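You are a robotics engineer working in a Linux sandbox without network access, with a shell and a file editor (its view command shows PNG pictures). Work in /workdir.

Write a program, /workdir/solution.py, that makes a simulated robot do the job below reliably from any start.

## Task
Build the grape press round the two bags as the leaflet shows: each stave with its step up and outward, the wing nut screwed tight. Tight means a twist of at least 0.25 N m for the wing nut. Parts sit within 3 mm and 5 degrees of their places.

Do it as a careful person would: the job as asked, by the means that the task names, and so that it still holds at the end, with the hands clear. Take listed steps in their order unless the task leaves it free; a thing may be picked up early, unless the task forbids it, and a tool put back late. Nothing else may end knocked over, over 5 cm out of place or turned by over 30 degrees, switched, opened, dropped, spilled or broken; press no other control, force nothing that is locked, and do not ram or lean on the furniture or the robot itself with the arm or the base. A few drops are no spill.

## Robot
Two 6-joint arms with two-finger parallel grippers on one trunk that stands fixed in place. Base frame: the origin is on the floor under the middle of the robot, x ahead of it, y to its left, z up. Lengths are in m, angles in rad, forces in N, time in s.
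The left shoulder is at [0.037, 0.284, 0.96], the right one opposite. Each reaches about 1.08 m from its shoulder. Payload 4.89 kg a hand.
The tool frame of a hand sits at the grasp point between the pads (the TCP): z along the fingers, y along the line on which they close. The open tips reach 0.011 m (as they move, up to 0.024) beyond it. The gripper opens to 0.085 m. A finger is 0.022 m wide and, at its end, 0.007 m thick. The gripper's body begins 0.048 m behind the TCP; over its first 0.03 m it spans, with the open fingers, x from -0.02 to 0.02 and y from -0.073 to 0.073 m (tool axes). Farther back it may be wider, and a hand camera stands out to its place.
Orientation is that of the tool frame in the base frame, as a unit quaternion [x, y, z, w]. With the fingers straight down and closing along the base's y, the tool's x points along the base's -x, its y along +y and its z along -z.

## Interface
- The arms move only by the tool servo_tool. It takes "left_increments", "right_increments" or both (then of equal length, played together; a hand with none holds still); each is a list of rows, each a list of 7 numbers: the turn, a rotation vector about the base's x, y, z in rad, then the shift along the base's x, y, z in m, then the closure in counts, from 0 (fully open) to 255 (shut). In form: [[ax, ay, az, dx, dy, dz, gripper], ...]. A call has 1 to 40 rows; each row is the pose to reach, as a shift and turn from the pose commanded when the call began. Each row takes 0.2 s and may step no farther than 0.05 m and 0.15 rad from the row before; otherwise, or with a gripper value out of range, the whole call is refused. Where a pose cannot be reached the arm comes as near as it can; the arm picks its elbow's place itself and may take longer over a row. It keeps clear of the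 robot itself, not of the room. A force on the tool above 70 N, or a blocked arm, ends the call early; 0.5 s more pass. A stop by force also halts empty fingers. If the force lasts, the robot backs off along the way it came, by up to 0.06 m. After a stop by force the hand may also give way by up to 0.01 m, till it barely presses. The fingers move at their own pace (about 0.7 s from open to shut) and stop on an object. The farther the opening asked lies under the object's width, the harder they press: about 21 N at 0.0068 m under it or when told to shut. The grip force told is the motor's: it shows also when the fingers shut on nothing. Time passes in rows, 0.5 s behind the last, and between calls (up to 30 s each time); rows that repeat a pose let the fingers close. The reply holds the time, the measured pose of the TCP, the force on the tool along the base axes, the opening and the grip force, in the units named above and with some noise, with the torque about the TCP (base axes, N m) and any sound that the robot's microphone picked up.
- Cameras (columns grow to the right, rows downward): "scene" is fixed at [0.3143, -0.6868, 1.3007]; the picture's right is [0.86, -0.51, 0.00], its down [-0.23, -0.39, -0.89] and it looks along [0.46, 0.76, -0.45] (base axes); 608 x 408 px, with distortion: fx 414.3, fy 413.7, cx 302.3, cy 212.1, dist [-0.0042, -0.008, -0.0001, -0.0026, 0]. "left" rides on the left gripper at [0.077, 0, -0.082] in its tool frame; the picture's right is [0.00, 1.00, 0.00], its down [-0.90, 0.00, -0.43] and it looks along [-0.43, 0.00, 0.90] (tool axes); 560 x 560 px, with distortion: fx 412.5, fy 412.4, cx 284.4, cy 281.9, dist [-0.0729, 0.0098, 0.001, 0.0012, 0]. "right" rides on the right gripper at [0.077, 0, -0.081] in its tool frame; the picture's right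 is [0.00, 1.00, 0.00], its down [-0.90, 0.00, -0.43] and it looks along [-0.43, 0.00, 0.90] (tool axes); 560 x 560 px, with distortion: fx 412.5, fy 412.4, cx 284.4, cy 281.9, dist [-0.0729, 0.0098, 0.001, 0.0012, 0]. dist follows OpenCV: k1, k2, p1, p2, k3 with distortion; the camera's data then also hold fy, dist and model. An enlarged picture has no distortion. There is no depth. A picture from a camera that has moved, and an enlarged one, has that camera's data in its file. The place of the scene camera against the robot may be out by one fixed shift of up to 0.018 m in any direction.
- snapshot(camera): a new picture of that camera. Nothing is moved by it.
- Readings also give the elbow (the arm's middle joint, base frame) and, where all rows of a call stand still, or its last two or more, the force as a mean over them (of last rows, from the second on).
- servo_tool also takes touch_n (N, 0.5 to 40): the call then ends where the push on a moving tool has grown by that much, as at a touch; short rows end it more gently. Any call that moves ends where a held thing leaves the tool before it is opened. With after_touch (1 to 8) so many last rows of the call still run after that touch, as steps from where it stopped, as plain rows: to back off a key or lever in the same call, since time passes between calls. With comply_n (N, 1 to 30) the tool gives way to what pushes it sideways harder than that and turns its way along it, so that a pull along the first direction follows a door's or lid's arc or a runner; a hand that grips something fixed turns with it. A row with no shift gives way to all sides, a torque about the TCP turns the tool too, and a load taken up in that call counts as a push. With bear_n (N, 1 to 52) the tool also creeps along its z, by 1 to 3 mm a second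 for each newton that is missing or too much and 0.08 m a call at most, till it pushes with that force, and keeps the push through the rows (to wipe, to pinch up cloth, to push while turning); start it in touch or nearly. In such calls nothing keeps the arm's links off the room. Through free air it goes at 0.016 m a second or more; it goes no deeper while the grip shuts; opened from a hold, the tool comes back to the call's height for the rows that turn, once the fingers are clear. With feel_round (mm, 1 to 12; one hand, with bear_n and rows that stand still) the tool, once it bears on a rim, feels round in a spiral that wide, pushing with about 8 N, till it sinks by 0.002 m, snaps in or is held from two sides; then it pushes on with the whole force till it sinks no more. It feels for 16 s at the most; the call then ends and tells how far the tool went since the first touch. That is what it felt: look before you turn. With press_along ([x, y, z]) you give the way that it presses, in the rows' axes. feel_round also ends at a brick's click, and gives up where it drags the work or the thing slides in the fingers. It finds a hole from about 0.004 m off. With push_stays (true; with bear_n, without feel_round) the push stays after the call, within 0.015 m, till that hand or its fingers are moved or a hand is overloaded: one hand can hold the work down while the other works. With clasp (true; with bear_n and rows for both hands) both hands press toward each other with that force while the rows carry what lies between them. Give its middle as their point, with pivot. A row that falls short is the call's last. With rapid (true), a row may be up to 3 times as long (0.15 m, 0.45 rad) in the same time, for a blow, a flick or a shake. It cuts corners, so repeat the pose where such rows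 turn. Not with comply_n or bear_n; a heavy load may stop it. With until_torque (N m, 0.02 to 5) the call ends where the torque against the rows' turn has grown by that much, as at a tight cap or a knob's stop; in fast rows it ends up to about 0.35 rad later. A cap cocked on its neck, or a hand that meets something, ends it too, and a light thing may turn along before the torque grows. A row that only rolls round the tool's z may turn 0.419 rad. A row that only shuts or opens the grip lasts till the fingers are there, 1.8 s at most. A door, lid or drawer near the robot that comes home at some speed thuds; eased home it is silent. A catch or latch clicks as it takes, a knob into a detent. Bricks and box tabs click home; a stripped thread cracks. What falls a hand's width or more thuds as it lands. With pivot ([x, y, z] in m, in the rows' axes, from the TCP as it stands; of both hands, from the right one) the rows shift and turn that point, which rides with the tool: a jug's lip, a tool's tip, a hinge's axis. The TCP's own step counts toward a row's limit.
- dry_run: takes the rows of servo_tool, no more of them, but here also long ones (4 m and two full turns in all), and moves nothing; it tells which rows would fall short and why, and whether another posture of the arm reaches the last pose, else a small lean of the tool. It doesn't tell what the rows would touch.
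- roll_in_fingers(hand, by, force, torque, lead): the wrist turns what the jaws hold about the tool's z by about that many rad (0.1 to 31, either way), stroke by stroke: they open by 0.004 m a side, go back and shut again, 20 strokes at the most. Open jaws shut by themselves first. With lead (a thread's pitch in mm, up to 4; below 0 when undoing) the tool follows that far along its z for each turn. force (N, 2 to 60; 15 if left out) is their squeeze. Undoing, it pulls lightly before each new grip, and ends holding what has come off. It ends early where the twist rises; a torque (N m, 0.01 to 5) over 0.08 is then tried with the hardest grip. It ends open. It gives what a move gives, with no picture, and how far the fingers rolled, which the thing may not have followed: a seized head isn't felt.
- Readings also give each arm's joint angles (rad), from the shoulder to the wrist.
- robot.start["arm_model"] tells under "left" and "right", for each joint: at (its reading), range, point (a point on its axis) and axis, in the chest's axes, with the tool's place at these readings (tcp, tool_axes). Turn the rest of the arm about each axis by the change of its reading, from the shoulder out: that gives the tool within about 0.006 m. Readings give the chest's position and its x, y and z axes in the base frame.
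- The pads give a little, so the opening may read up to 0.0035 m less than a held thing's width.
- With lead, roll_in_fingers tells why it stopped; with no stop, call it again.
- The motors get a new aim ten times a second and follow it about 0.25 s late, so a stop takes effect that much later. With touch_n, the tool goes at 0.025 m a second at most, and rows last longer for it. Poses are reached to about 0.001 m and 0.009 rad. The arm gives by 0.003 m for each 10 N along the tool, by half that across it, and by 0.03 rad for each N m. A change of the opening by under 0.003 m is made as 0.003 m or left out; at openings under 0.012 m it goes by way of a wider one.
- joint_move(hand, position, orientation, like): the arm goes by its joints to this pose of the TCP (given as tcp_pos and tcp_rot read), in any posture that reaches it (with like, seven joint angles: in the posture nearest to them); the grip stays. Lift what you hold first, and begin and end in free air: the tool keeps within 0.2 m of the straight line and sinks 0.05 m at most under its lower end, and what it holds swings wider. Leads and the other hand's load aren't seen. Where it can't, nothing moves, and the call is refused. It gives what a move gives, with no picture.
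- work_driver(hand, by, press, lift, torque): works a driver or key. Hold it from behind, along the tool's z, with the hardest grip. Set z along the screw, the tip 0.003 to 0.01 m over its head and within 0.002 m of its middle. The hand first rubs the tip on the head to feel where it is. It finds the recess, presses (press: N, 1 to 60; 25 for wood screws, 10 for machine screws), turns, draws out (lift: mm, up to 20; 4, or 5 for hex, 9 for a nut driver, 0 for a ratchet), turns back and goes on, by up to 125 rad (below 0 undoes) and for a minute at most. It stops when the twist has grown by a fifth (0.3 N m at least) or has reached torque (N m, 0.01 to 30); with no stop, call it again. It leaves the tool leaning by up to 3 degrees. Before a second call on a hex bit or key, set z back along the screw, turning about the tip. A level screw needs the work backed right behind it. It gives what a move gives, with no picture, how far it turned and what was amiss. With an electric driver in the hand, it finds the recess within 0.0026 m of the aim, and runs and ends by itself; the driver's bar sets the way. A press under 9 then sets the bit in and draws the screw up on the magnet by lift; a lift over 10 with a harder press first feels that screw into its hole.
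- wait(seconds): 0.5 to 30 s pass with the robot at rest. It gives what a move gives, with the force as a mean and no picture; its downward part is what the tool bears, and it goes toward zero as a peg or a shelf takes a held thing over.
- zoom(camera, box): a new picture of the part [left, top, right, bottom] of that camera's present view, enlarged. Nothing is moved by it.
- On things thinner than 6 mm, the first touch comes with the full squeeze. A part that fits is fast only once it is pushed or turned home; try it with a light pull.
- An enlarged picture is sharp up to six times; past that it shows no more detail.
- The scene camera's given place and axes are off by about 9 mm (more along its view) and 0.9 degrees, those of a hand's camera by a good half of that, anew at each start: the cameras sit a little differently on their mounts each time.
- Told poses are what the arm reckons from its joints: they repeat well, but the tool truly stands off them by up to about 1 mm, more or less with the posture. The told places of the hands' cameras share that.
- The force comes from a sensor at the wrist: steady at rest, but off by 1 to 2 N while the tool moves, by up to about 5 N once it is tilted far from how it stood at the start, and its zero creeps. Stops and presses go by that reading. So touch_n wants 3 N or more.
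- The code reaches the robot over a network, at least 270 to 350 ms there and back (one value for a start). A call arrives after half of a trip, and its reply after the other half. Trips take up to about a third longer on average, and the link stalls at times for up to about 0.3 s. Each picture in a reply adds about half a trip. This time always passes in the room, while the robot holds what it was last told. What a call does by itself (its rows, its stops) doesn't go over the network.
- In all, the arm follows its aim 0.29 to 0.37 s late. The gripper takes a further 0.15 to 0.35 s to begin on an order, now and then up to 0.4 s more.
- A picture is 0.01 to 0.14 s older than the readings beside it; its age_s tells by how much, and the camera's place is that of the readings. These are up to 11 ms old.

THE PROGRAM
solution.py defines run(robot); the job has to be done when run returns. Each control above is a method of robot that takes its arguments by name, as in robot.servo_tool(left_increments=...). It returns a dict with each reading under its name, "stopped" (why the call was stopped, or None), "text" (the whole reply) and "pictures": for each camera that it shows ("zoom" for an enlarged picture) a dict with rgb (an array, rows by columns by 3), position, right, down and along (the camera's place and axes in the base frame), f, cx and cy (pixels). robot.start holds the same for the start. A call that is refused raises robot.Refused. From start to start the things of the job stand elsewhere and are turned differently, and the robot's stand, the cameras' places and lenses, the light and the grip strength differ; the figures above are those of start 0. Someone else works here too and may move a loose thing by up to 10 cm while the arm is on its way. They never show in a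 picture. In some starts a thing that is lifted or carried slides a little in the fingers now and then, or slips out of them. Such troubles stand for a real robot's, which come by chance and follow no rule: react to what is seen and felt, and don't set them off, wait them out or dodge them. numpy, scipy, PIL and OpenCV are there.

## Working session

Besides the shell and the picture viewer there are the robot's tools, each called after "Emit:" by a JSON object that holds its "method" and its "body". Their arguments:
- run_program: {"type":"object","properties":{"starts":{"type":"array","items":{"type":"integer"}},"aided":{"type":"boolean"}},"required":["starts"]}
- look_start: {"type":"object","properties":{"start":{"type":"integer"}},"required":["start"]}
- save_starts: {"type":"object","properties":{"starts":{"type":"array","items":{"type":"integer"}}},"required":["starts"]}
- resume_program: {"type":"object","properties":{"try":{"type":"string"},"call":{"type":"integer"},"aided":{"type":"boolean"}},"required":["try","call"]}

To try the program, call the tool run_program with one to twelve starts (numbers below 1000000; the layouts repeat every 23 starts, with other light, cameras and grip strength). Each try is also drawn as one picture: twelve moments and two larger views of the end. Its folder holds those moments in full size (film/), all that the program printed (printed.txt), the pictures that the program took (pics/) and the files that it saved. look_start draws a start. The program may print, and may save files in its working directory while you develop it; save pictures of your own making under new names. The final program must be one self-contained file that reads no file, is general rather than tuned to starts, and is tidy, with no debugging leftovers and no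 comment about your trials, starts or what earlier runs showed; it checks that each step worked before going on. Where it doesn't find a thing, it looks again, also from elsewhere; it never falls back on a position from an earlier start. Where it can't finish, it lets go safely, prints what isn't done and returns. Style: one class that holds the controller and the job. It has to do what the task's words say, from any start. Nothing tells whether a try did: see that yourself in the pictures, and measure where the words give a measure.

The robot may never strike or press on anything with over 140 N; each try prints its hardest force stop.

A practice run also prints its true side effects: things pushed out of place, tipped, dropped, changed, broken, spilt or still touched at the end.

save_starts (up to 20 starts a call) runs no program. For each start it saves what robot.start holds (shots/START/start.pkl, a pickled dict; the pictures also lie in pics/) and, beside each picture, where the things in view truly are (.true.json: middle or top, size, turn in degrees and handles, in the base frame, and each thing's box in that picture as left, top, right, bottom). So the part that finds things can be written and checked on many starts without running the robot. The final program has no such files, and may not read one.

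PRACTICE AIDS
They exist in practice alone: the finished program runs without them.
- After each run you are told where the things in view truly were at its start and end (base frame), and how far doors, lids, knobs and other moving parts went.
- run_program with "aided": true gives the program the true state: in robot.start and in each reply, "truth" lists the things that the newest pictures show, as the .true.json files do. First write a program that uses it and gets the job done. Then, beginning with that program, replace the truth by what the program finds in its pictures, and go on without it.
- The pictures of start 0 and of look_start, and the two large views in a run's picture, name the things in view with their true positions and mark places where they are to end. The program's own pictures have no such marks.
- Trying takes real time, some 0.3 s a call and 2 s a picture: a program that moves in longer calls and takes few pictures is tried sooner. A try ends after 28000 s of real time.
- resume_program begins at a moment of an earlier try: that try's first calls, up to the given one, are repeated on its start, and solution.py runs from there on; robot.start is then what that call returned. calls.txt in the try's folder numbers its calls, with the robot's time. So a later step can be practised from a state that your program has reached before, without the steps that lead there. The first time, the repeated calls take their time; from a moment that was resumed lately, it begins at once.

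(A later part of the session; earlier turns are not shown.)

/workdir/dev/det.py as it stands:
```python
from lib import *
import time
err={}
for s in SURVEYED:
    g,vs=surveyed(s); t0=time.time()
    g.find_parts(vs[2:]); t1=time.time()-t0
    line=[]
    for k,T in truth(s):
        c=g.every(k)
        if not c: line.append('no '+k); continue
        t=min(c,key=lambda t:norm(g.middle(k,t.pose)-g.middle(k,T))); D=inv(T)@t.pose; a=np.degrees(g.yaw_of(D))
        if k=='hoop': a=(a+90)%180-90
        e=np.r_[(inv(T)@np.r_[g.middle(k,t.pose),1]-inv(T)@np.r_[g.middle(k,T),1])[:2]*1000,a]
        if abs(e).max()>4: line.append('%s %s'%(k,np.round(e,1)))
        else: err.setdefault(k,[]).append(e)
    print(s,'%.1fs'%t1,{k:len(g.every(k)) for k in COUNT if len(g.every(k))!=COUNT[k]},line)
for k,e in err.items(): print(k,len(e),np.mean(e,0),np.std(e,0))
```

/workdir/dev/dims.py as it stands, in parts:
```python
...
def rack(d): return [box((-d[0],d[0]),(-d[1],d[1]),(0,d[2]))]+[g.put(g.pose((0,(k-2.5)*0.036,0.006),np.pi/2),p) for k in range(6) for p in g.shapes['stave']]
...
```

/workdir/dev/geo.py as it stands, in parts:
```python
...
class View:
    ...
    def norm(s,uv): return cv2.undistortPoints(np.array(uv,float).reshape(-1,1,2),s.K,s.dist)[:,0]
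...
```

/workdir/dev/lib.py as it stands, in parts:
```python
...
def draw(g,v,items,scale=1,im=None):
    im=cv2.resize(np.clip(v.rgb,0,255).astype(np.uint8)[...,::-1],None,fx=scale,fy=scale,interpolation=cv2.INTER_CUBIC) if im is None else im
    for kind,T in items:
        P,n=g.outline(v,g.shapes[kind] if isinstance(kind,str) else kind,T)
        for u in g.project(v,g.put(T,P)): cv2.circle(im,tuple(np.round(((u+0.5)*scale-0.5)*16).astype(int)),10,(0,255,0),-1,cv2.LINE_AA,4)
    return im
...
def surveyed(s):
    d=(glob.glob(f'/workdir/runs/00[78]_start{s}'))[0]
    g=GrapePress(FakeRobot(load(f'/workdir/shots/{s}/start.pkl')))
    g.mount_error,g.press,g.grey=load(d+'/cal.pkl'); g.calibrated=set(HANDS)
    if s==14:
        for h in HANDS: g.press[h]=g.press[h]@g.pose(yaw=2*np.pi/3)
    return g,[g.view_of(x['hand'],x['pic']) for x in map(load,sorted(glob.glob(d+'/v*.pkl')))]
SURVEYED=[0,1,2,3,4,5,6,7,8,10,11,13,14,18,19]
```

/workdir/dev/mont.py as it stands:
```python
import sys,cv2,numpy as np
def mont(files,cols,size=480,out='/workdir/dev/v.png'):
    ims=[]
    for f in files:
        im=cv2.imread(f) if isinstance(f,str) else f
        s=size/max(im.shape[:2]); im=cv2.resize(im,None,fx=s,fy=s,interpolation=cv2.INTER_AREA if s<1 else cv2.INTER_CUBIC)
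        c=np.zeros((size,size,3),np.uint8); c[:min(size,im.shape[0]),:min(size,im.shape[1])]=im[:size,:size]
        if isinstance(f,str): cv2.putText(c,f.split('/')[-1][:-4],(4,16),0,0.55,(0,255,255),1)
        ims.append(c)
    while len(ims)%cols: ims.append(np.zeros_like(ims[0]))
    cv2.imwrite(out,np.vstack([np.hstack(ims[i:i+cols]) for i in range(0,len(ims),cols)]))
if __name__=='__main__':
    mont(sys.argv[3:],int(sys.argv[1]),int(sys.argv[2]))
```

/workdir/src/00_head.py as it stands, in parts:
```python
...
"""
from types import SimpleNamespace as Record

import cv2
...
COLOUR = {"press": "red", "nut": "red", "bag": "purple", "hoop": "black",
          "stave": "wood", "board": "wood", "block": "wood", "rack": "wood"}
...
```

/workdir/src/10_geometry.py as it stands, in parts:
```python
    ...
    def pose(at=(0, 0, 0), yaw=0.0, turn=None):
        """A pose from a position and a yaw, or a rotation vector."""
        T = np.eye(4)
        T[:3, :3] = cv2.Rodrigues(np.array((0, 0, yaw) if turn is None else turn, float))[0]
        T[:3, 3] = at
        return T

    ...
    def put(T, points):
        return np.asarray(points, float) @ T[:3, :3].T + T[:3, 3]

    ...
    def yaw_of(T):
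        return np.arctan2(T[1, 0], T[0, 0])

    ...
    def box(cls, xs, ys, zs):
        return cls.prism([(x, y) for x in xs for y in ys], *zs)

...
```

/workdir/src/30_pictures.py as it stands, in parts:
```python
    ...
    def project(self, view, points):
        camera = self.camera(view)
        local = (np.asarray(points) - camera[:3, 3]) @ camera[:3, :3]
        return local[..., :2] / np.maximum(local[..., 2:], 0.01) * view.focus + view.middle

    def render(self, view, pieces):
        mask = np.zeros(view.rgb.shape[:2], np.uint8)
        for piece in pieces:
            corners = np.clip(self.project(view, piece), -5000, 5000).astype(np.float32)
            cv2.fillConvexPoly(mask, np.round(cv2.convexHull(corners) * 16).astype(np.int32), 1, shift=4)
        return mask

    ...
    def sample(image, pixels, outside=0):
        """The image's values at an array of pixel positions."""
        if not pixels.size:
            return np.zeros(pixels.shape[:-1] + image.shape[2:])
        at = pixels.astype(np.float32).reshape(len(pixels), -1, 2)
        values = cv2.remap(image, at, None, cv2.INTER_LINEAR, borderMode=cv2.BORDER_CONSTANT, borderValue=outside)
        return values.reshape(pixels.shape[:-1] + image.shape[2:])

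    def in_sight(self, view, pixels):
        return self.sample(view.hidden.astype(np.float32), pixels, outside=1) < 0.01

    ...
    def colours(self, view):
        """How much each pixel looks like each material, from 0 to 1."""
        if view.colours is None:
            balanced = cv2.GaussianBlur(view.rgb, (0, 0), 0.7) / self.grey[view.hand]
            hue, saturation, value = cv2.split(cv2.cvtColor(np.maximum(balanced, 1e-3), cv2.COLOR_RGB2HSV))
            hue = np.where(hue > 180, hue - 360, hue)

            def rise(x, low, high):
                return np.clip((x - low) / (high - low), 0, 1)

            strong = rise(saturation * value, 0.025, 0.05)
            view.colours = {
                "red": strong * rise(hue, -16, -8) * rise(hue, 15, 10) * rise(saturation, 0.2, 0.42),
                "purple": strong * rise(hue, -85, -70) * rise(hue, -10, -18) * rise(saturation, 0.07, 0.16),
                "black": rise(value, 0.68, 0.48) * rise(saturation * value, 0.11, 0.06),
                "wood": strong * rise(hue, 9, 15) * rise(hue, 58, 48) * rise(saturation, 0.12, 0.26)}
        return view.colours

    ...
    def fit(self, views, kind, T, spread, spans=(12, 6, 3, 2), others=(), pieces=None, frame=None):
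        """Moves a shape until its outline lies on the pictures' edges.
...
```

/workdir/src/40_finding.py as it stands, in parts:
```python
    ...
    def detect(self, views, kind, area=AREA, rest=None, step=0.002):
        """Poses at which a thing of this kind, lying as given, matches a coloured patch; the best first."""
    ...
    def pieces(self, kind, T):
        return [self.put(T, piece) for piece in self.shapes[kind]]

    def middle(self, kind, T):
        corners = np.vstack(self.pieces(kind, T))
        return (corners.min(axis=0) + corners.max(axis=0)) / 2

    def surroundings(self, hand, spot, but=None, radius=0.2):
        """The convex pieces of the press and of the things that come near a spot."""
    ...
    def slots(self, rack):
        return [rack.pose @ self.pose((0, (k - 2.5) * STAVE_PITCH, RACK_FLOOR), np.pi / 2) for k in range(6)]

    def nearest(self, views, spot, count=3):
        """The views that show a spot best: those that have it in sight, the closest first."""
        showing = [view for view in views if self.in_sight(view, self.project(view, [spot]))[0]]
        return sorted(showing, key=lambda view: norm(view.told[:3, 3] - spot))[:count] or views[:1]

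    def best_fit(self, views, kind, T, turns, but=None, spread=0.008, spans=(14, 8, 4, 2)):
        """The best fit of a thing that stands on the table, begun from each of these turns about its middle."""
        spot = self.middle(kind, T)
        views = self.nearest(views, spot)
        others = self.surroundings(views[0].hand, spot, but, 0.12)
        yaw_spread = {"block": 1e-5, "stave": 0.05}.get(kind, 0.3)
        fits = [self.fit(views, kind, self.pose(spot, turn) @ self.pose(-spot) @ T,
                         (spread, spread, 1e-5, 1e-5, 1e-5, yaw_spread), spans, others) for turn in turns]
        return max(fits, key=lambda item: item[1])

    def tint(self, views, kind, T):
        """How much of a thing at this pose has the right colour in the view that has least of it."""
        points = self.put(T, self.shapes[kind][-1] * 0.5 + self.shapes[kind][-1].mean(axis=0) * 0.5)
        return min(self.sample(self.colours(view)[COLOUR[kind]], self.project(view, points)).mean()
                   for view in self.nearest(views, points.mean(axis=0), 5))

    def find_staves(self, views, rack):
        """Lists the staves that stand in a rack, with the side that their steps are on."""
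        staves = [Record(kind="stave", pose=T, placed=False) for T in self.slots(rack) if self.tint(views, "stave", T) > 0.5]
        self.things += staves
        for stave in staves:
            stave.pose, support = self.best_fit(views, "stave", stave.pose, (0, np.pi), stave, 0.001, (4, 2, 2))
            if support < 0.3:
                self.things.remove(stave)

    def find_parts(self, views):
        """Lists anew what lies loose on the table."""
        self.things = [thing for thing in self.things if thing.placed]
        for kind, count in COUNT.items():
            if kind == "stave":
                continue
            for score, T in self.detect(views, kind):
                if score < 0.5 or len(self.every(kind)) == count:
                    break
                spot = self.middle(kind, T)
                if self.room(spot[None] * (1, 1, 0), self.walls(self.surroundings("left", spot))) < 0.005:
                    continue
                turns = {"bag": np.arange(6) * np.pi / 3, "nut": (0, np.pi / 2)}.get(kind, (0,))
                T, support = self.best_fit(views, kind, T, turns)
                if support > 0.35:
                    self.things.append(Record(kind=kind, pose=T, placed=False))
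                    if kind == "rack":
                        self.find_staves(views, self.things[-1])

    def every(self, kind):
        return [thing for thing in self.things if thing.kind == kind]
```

View /workdir/dev/v.png

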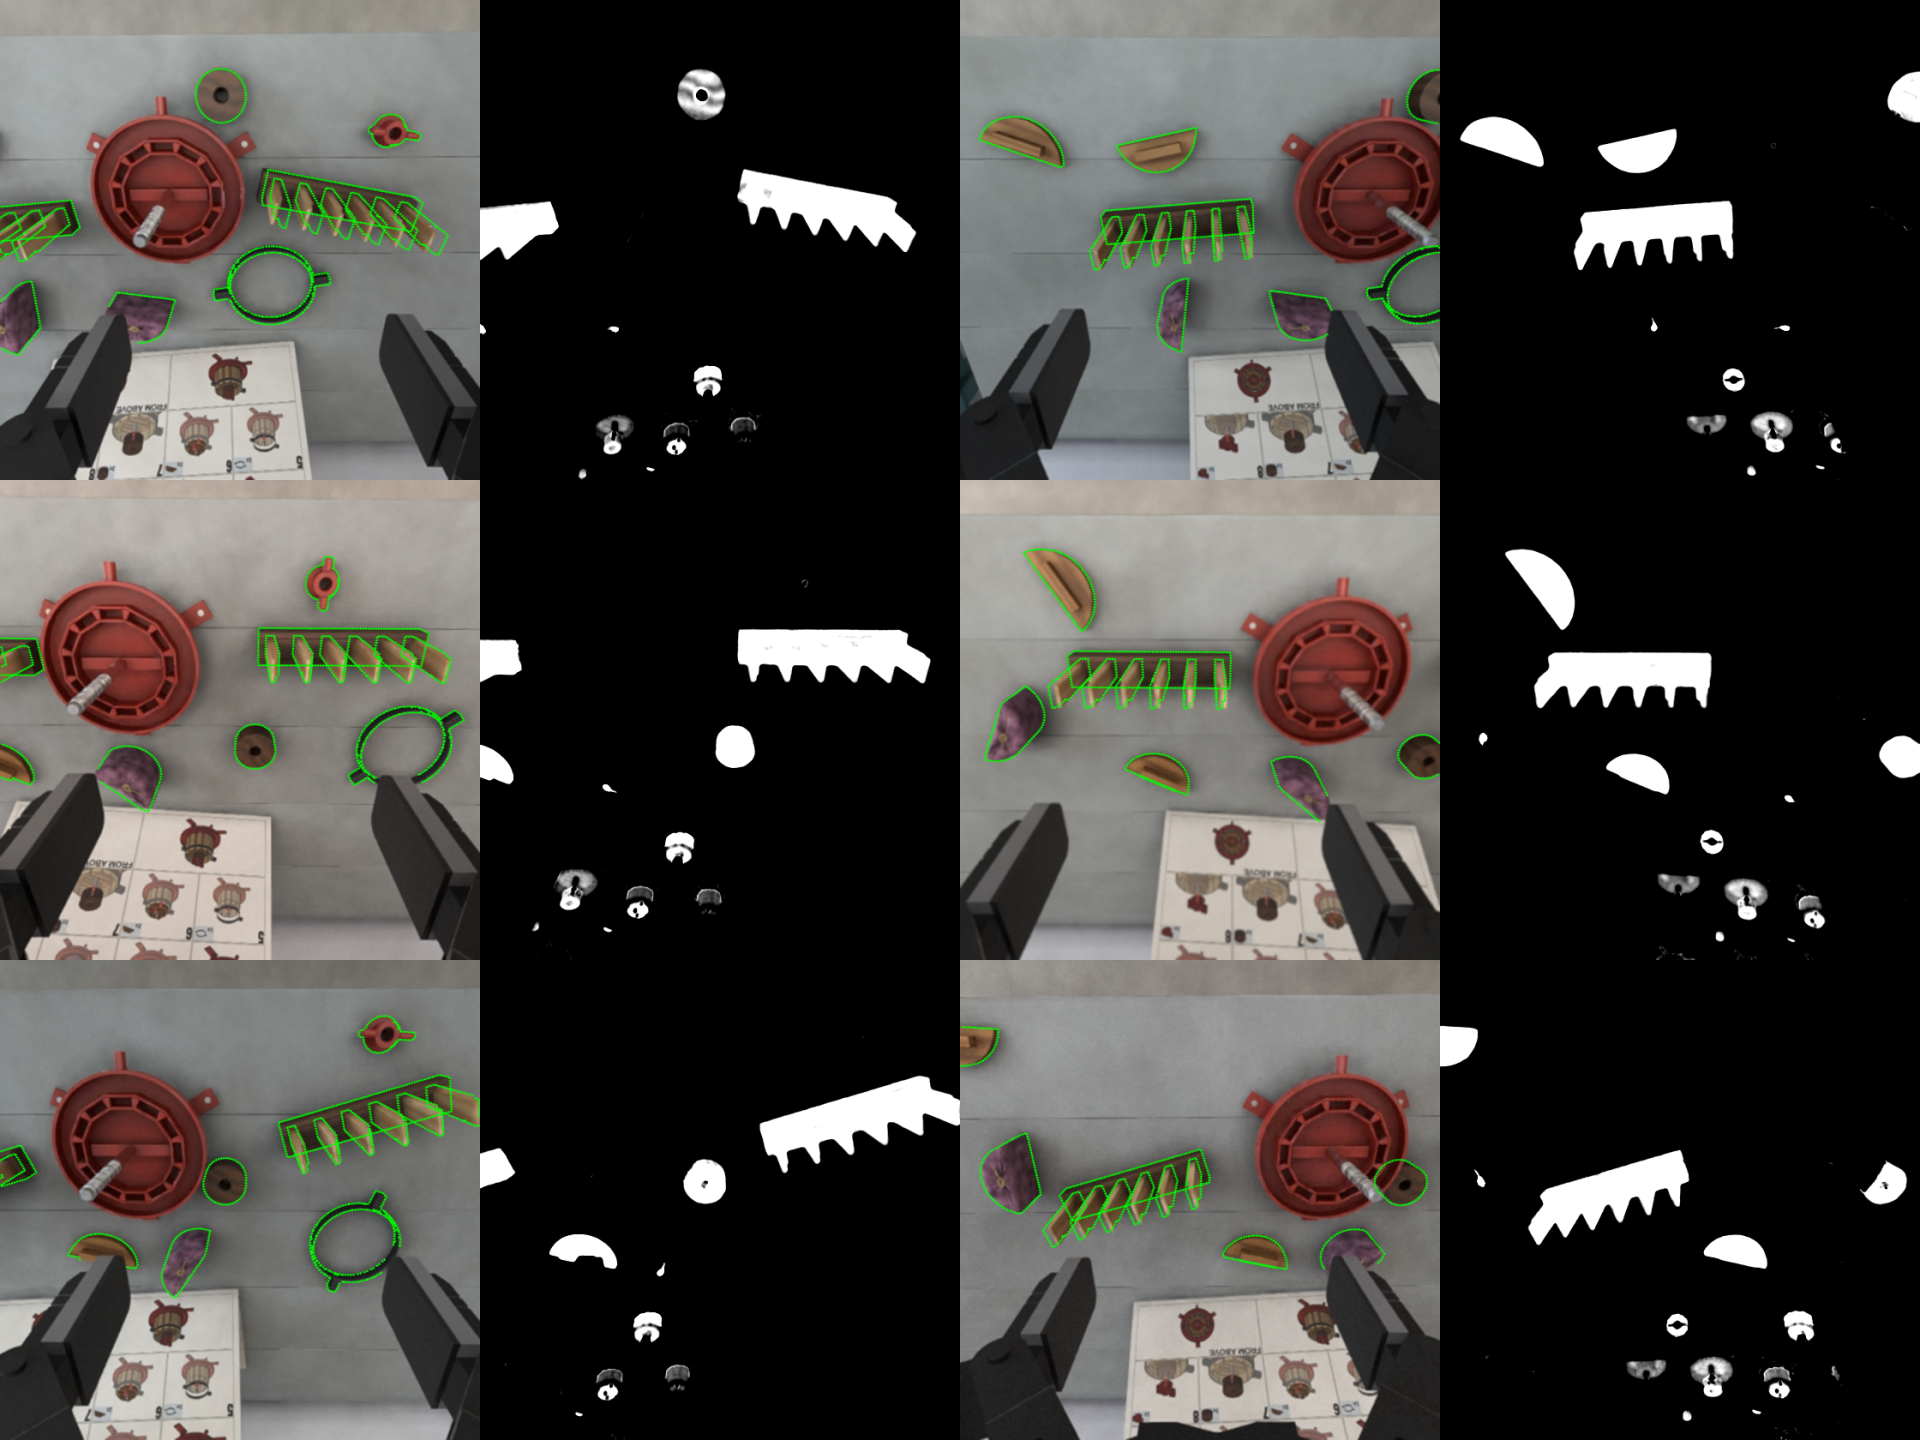

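```bash
cd /workdir; python3 - <<'EOF'
s=open('src/40_finding.py').read()
a=s.index('    def tint('); b=s.index('    def find_parts')
s=s[:a]+'''    def find_staves(self, views, rack):
        """Lists the staves that stand in a rack, with the side that their steps are on."""
        staves = [Record(kind="stave", pose=T, placed=False) for T in self.slots(rack)]
        self.things += staves
        rack.pose, _ = self.best_fit(views, "rack", rack.pose, (-0.05, 0, 0.05), rack)
        for stave, slot in zip(staves, self.slots(rack)):
            stave.pose, points = slot, self.put(slot, self.box((-1, 1), (-8, 8), (70, 95)))
            tints = [self.sample(self.colours(view)["wood"], self.project(view, points)).mean()
                     for view in self.nearest(views, points.mean(axis=0))]
            if np.median(tints) < 0.6:
                self.things.remove(stave)
        for stave in [thing for thing in self.things if any(thing is stave for stave in staves)]:
            stave.pose, support = self.best_fit(views, "stave", stave.pose, (0, np.pi), stave, 0.001, (4, 2, 2))
            if support < 0.45:
                self.things.remove(stave)

'''+s[b:]
s=s.replace('''np.arange(6) * np.pi / 3, "nut": (0, np.pi / 2)}''','''np.arange(10) * np.pi / 5, "nut": (0, np.pi / 2)}''')
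s=s.replace("spread=0.008, spans=(14, 8, 4, 2)","spread=0.008, spans=(14, 10, 6, 3, 2)")
open('src/40_finding.py','w').write(s)
s=open('src/00_head.py').read()
s=s.replace('from types import SimpleNamespace as Record\n','from types import SimpleNamespace as Record\n')
open('src/00_head.py','w').write(s)
EOF
cd dev; cat > col2.py <<'EOF'
from lib import *
S={}
for s in SURVEYED:
    g,vs=surveyed(s); g.find_parts(vs[2:])
    for k in ('block','nut','rack','board','bag','hoop'):
        for t in g.every(k):
            for v in g.nearest(vs[2:],g.middle(k,t.pose)):
                m=g.render(v,g.pieces(k,t.pose))
                if k=='rack': m&=1-g.render(v,[p for u in g.every('stave') for p in g.pieces('stave',u.pose)])
                m=(cv2.erode(m,np.ones((3,3) if k=='hoop' else (5,5)))>0)&~v.hidden
                if m.sum()<50: continue
                h,sa,va=cv2.split(cv2.cvtColor(np.maximum(cv2.GaussianBlur(v.rgb,(0,0),.7)/g.grey[v.hand],1e-3),cv2.COLOR_RGB2HSV)); h=np.where(h>180,h-360,h)
                S.setdefault(k,[]).append([np.median(x[m]) for x in (h,sa,va)]+[g.colours(v)[COLOUR[k]][m].mean()])
for k,x in S.items():
    x=np.array(x); print(k,len(x)); print(np.percentile(x,[0,5,50,95,100],axis=0).T.round(2))
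EOF
python3 col2.py; python3 det.py
```

```text
Traceback (most recent call last):
  File "/workdir/dev/col2.py", line 4, in <module>
    g,vs=surveyed(s); g.find_parts(vs[2:])
                      ~~~~~~~~~~~~^^^^^^^^
  File "sol", line 673, in find_parts
  File "sol", line 650, in find_staves
ValueError: The truth value of an array with more than one element is ambiguous. Use a.any() or a.all()
Traceback (most recent call last):
  File "/workdir/dev/det.py", line 6, in <module>
    g.find_parts(vs[2:]); t1=time.time()-t0
    ~~~~~~~~~~~~^^^^^^^^
  File "sol", line 673, in find_parts
  File "sol", line 650, in find_staves
ValueError: The truth value of an array with more than one element is ambiguous. Use a.any() or a.all()
```

```bash
cd /workdir; python3 - <<'EOF'
s=open('src/40_finding.py').read()
a=s.index('    def find_staves('); b=s.index('    def find_parts')
s=s[:a]+'''    def find_staves(self, views, rack):
        """Lists the staves that stand in a rack, with the side that their steps are on."""
        staves = [Record(kind="stave", pose=T, placed=False) for T in self.slots(rack)]
        self.things += staves
        rack.pose, _ = self.best_fit(views, "rack", rack.pose, (-0.05, 0, 0.05), rack)
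        for stave, slot in zip(staves, self.slots(rack)):
            stave.pose = slot
        for stave in staves:
            points = self.put(stave.pose, self.box((-1, 1), (-8, 8), (70, 95)))
            tints = [self.sample(self.colours(view)["wood"], self.project(view, points)).mean()
                     for view in self.nearest(views, points.mean(axis=0))]
            stave.pose, support = self.best_fit(views, "stave", stave.pose, (0, np.pi), stave, 0.001, (4, 2, 2))
            if np.median(tints) < 0.6 or support < 0.45:
                self.forget(stave)

'''+s[b:]
s+='''    def forget(self, thing):
        self.things = [other for other in self.things if other is not thing]

'''
open('src/40_finding.py','w').write(s)
EOF
cd dev; python3 col2.py; python3 det.py
```

```text
block 43
[[20.02 20.2  21.91 24.42 25.57]
 [ 0.2   0.24  0.32  0.41  0.44]
 [ 0.35  0.45  0.71  0.85  0.89]
 [ 0.54  0.76  0.95  1.    1.  ]]
nut 44
[[2.98 3.48 4.22 4.8  5.09]
 [0.36 0.49 0.63 0.69 0.7 ]
 [0.51 0.59 0.8  1.18 1.21]
 [0.66 0.91 0.99 1.   1.  ]]
rack 89
[[15.87 19.65 22.03 23.86 26.82]
 [ 0.24  0.27  0.34  0.41  0.46]
 [ 0.28  0.33  0.52  0.69  0.75]
 [ 0.52  0.68  0.98  1.    1.  ]]
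board 78
[[25.63 26.19 28.   30.02 31.61]
 [ 0.41  0.43  0.48  0.54  0.57]
 [ 0.61  0.7   1.02  1.23  1.39]
 [ 0.8   0.96  1.    1.    1.  ]]
bag 83
[[-51.54 -47.78 -37.86 -28.46 -26.32]
 [  0.22   0.24   0.27   0.3    0.31]
 [  0.39   0.46   0.69   0.87   0.98]
 [  0.67   0.91   0.94   0.98   1.  ]]
hoop 44
[[-153.53 -151.44 -129.29  -13.72   18.67]
 [   0.02    0.03    0.04    0.09    0.1 ]
 [   0.21    0.24    0.28    0.36    0.4 ]
 [   0.9     0.94    0.98    1.      1.  ]]
0 2.8s {'stave': 11} ['stave [35.9  0.1  0.7]']
1 2.9s {} []
2 3.0s {} ['bag [-0.8 -1.6 -4.3]']
3 2.8s {} []
4 2.8s {} []
5 2.9s {} []
6 2.6s {} []
7 2.6s {} []
8 2.4s {} []
10 2.7s {'stave': 8} ['stave [-60.2   0.9   0.5]', 'stave [-24.6   0.7   0.5]', 'stave [12.1  0.7  0.5]', 'stave [-23.9   1.    1.1]', 'stave [12.  -0.2  1.1]', 'stave [48.6 -0.2  1.1]']
11 2.6s {} []
13 2.7s {} []
14 2.6s {} []
18 3.0s {} []
19 2.9s {} []
bag 29 [ 0.5553  0.0252 -0.2267] [1.2855 0.8358 0.7679]
stave 173 [-0.1694 -0.0125  0.0907] [0.7266 0.6081 0.6971]
hoop 15 [ 0.0415  0.2232 -0.0242] [0.7778 1.0063 0.3943]
board 15 [ 0.2469 -0.0234  0.185 ] [0.7036 0.6369 0.63  ]
```

```bash
cd /workdir; sed -i 's/rise(saturation, 0.12, 0.26)}/rise(saturation, 0.1, 0.21)}/' src/30_pictures.py; cd dev; rm -f v.png; cat > det2.py <<'EOF'
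from lib import *
from mont import mont
ims=[]
for s in (10,0):
    g,vs=surveyed(s); vs=vs[2:]
    for sc,T in g.detect(vs,'rack')[:2]:
        print(s,sc,T[:2,3],np.degrees(g.yaw_of(T)))
        for a in (-.05,0,.05):
            T2,su=g.best_fit(vs,'rack',T,(a,)); print('   ',T2[:2,3],np.degrees(g.yaw_of(T2)),su)
    g.find_parts(vs)
    for r in g.every('rack'):
        print(r.pose[:2,3],np.degrees(g.yaw_of(r.pose)))
        for v in g.nearest(vs,r.pose[:3,3]): ims.append(draw(g,v,[(t.kind,t.pose) for t in g.things]))
mont(ims,4,480)
EOF
python3 det2.py
```

```text
10 0.6805019 [ 0.844 -0.152] 7.499999999999999
    [ 0.841  -0.1513] 5.147396195646307 0.7247706422018348
    [ 0.841  -0.1513] 5.165734517987493 0.7308868501529052
    [ 0.841  -0.1513] 5.1601129498621665 0.7339449541284404
10 0.64747083 [0.81  0.322] 172.49999999999997
    [0.8099 0.3245] 168.9000133109737 0.5024752475247525
    [0.8099 0.3247] 168.90237344155005 0.48267326732673266
    [0.8101 0.3258] 168.93083724078917 0.49627791563275436
[ 0.8415 -0.1513] 5.486965139517315
[0.8111 0.33  ] 168.87544701218218
0 0.71926314 [0.774 0.414] 0.0
    [0.7733 0.4142] -2.732418125013231 0.7767441860465116
    [0.7733 0.4142] -2.728306675308765 0.7697674418604651
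    [0.7733 0.4142] -2.731270960735112 0.7744186046511627
0 0.67762345 [ 0.768 -0.112] 0.0
    [ 0.7673 -0.1121] -2.2779628638723786 0.6211340206185567
    [ 0.7674 -0.1121] -2.2788236848641303 0.6185567010309279
    [ 0.7674 -0.1121] -2.2799668307878296 0.6211340206185567
[0.7733 0.4143] -2.731362020462981
[ 0.7673 -0.1122] -2.279599015885497
```

View /workdir/dev/v.png

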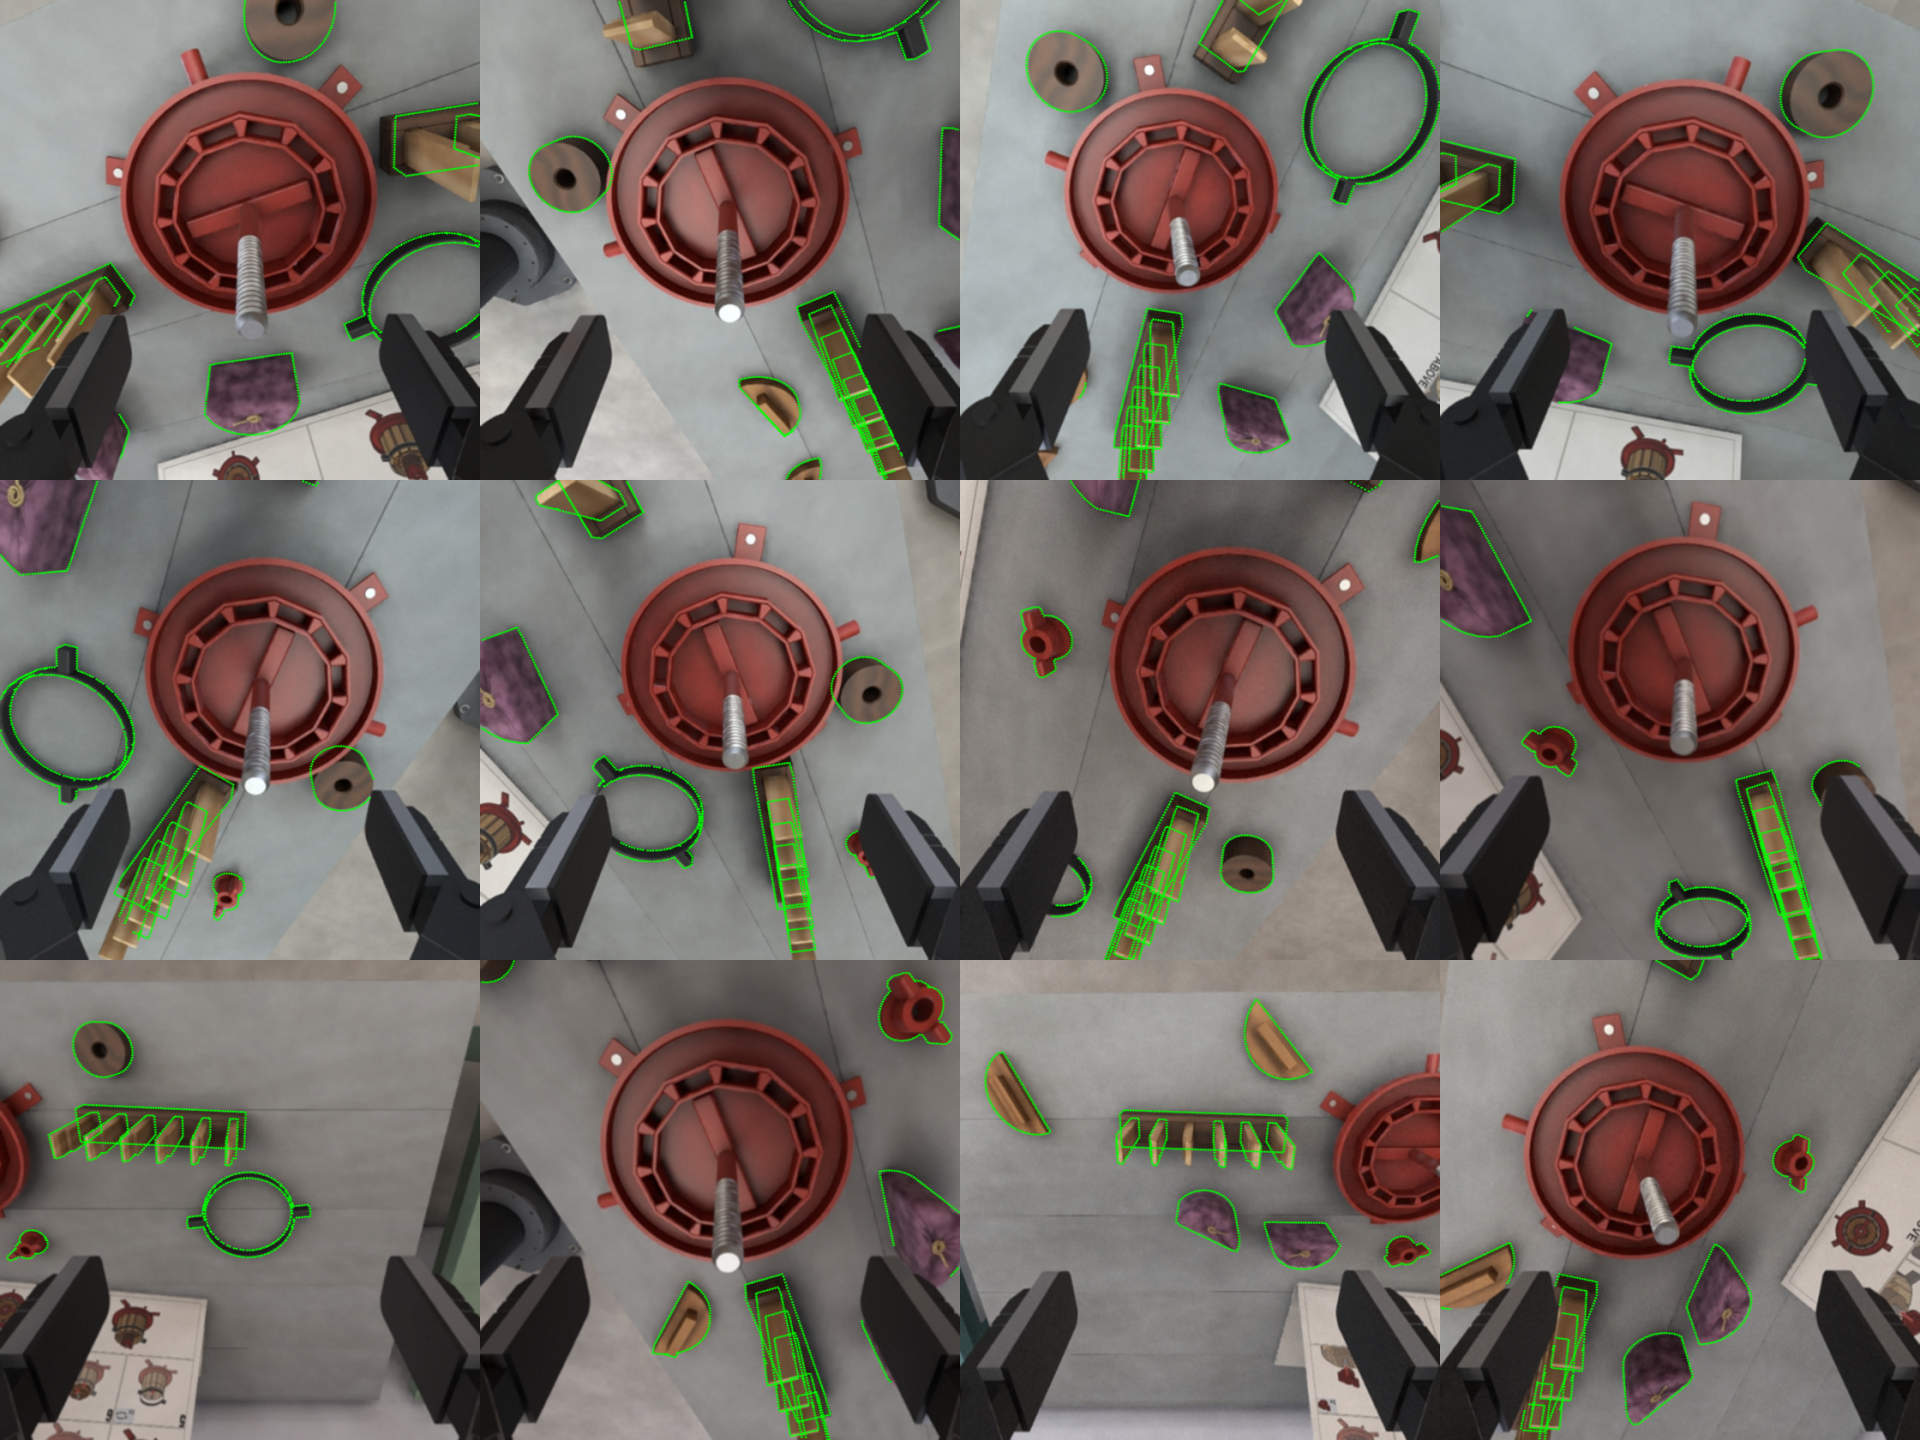

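```bash
cd /workdir; python3 - <<'EOF'
s=open('src/40_finding.py').read()
a=s.index('    def nearest('); b=s.index('    def find_parts')
s=s[:a]+'''    def steepest(self, views, spot, count=3):
        """The views that show a spot best: those that have it in sight, the most nearly above it first."""
        def slant(view):
            sight = view.told[:3, 3] - spot
            return norm(sight[:2]) / sight[2]

        showing = [view for view in views if self.in_sight(view, self.project(view, [spot]))[0]]
        return sorted(showing, key=slant)[:count] or views[:1]

    def best_fit(self, views, kind, T, turns, but=None, spread=0.008, spans=(14, 10, 6, 3, 2), pieces=None):
        """The best fit of a thing that stands on the table, begun from each of these turns about its middle."""
        spot = self.middle(kind, T)
        views = self.steepest(views, spot)
        others = self.surroundings(views[0].hand, spot, but, 0.12)
        spread = (spread, spread, 1e-5, 1e-5, 1e-5, {"block": 1e-5, "stave": 0.05}.get(kind, 0.3))
        fits = [self.fit(views, kind, self.pose(spot, turn) @ self.pose(-spot) @ T, spread, spans, others, pieces)
                for turn in turns]
        return max(fits, key=lambda item: item[1])

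    def find_staves(self, views, rack):
        """Lists the staves that stand in a rack, with the side that their steps are on."""
        def wooden(slot):
            points = self.put(slot, self.box((-1, 1), (-8, 8), (75, 98)))
            return np.mean([self.sample(self.colours(view)["wood"], self.project(view, points))
                            for view in self.steepest(views, points.mean(axis=0))]) > 0.6

        post = self.box((-5, 5), (-12.5, 12.5), (0, 95))
        posts = [self.put(inv(rack.pose) @ slot, post) for slot in self.slots(rack) if wooden(slot)]
        rack.pose, _ = self.best_fit(views, "rack", rack.pose, (0,), rack, pieces=self.shapes["rack"] + posts)
        staves = [Record(kind="stave", pose=slot, placed=False) for slot in self.slots(rack) if wooden(slot)]
        self.things += staves
        for stave in staves:
            stave.pose, support = self.best_fit(views, "stave", stave.pose, (0, np.pi), stave, 0.001, (4, 2, 2))
            if support < 0.45:
                self.forget(stave)

'''+s[b:]
open('src/40_finding.py','w').write(s)
EOF
cd dev; python3 det.py
```

```text
0 3.0s {} []
1 3.2s {} []
2 3.3s {} []
3 3.3s {} []
4 3.1s {} []
5 2.8s {} []
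6 3.0s {} []
7 2.8s {} []
8 2.6s {} []
10 3.0s {} []
11 2.7s {} []
13 2.9s {} []
14 2.9s {} []
18 2.9s {} []
19 2.9s {} []
bag 30 [ 0.6369 -0.0469 -0.3786] [1.1405 0.8849 0.9193]
stave 180 [-0.1167 -0.063   0.0595] [0.7645 0.6426 0.5405]
hoop 15 [0.0535 0.1226 0.0236] [0.8121 0.9956 0.344 ]
board 15 [ 0.2712 -0.0081  0.268 ] [0.7662 0.5884 0.5484]
```

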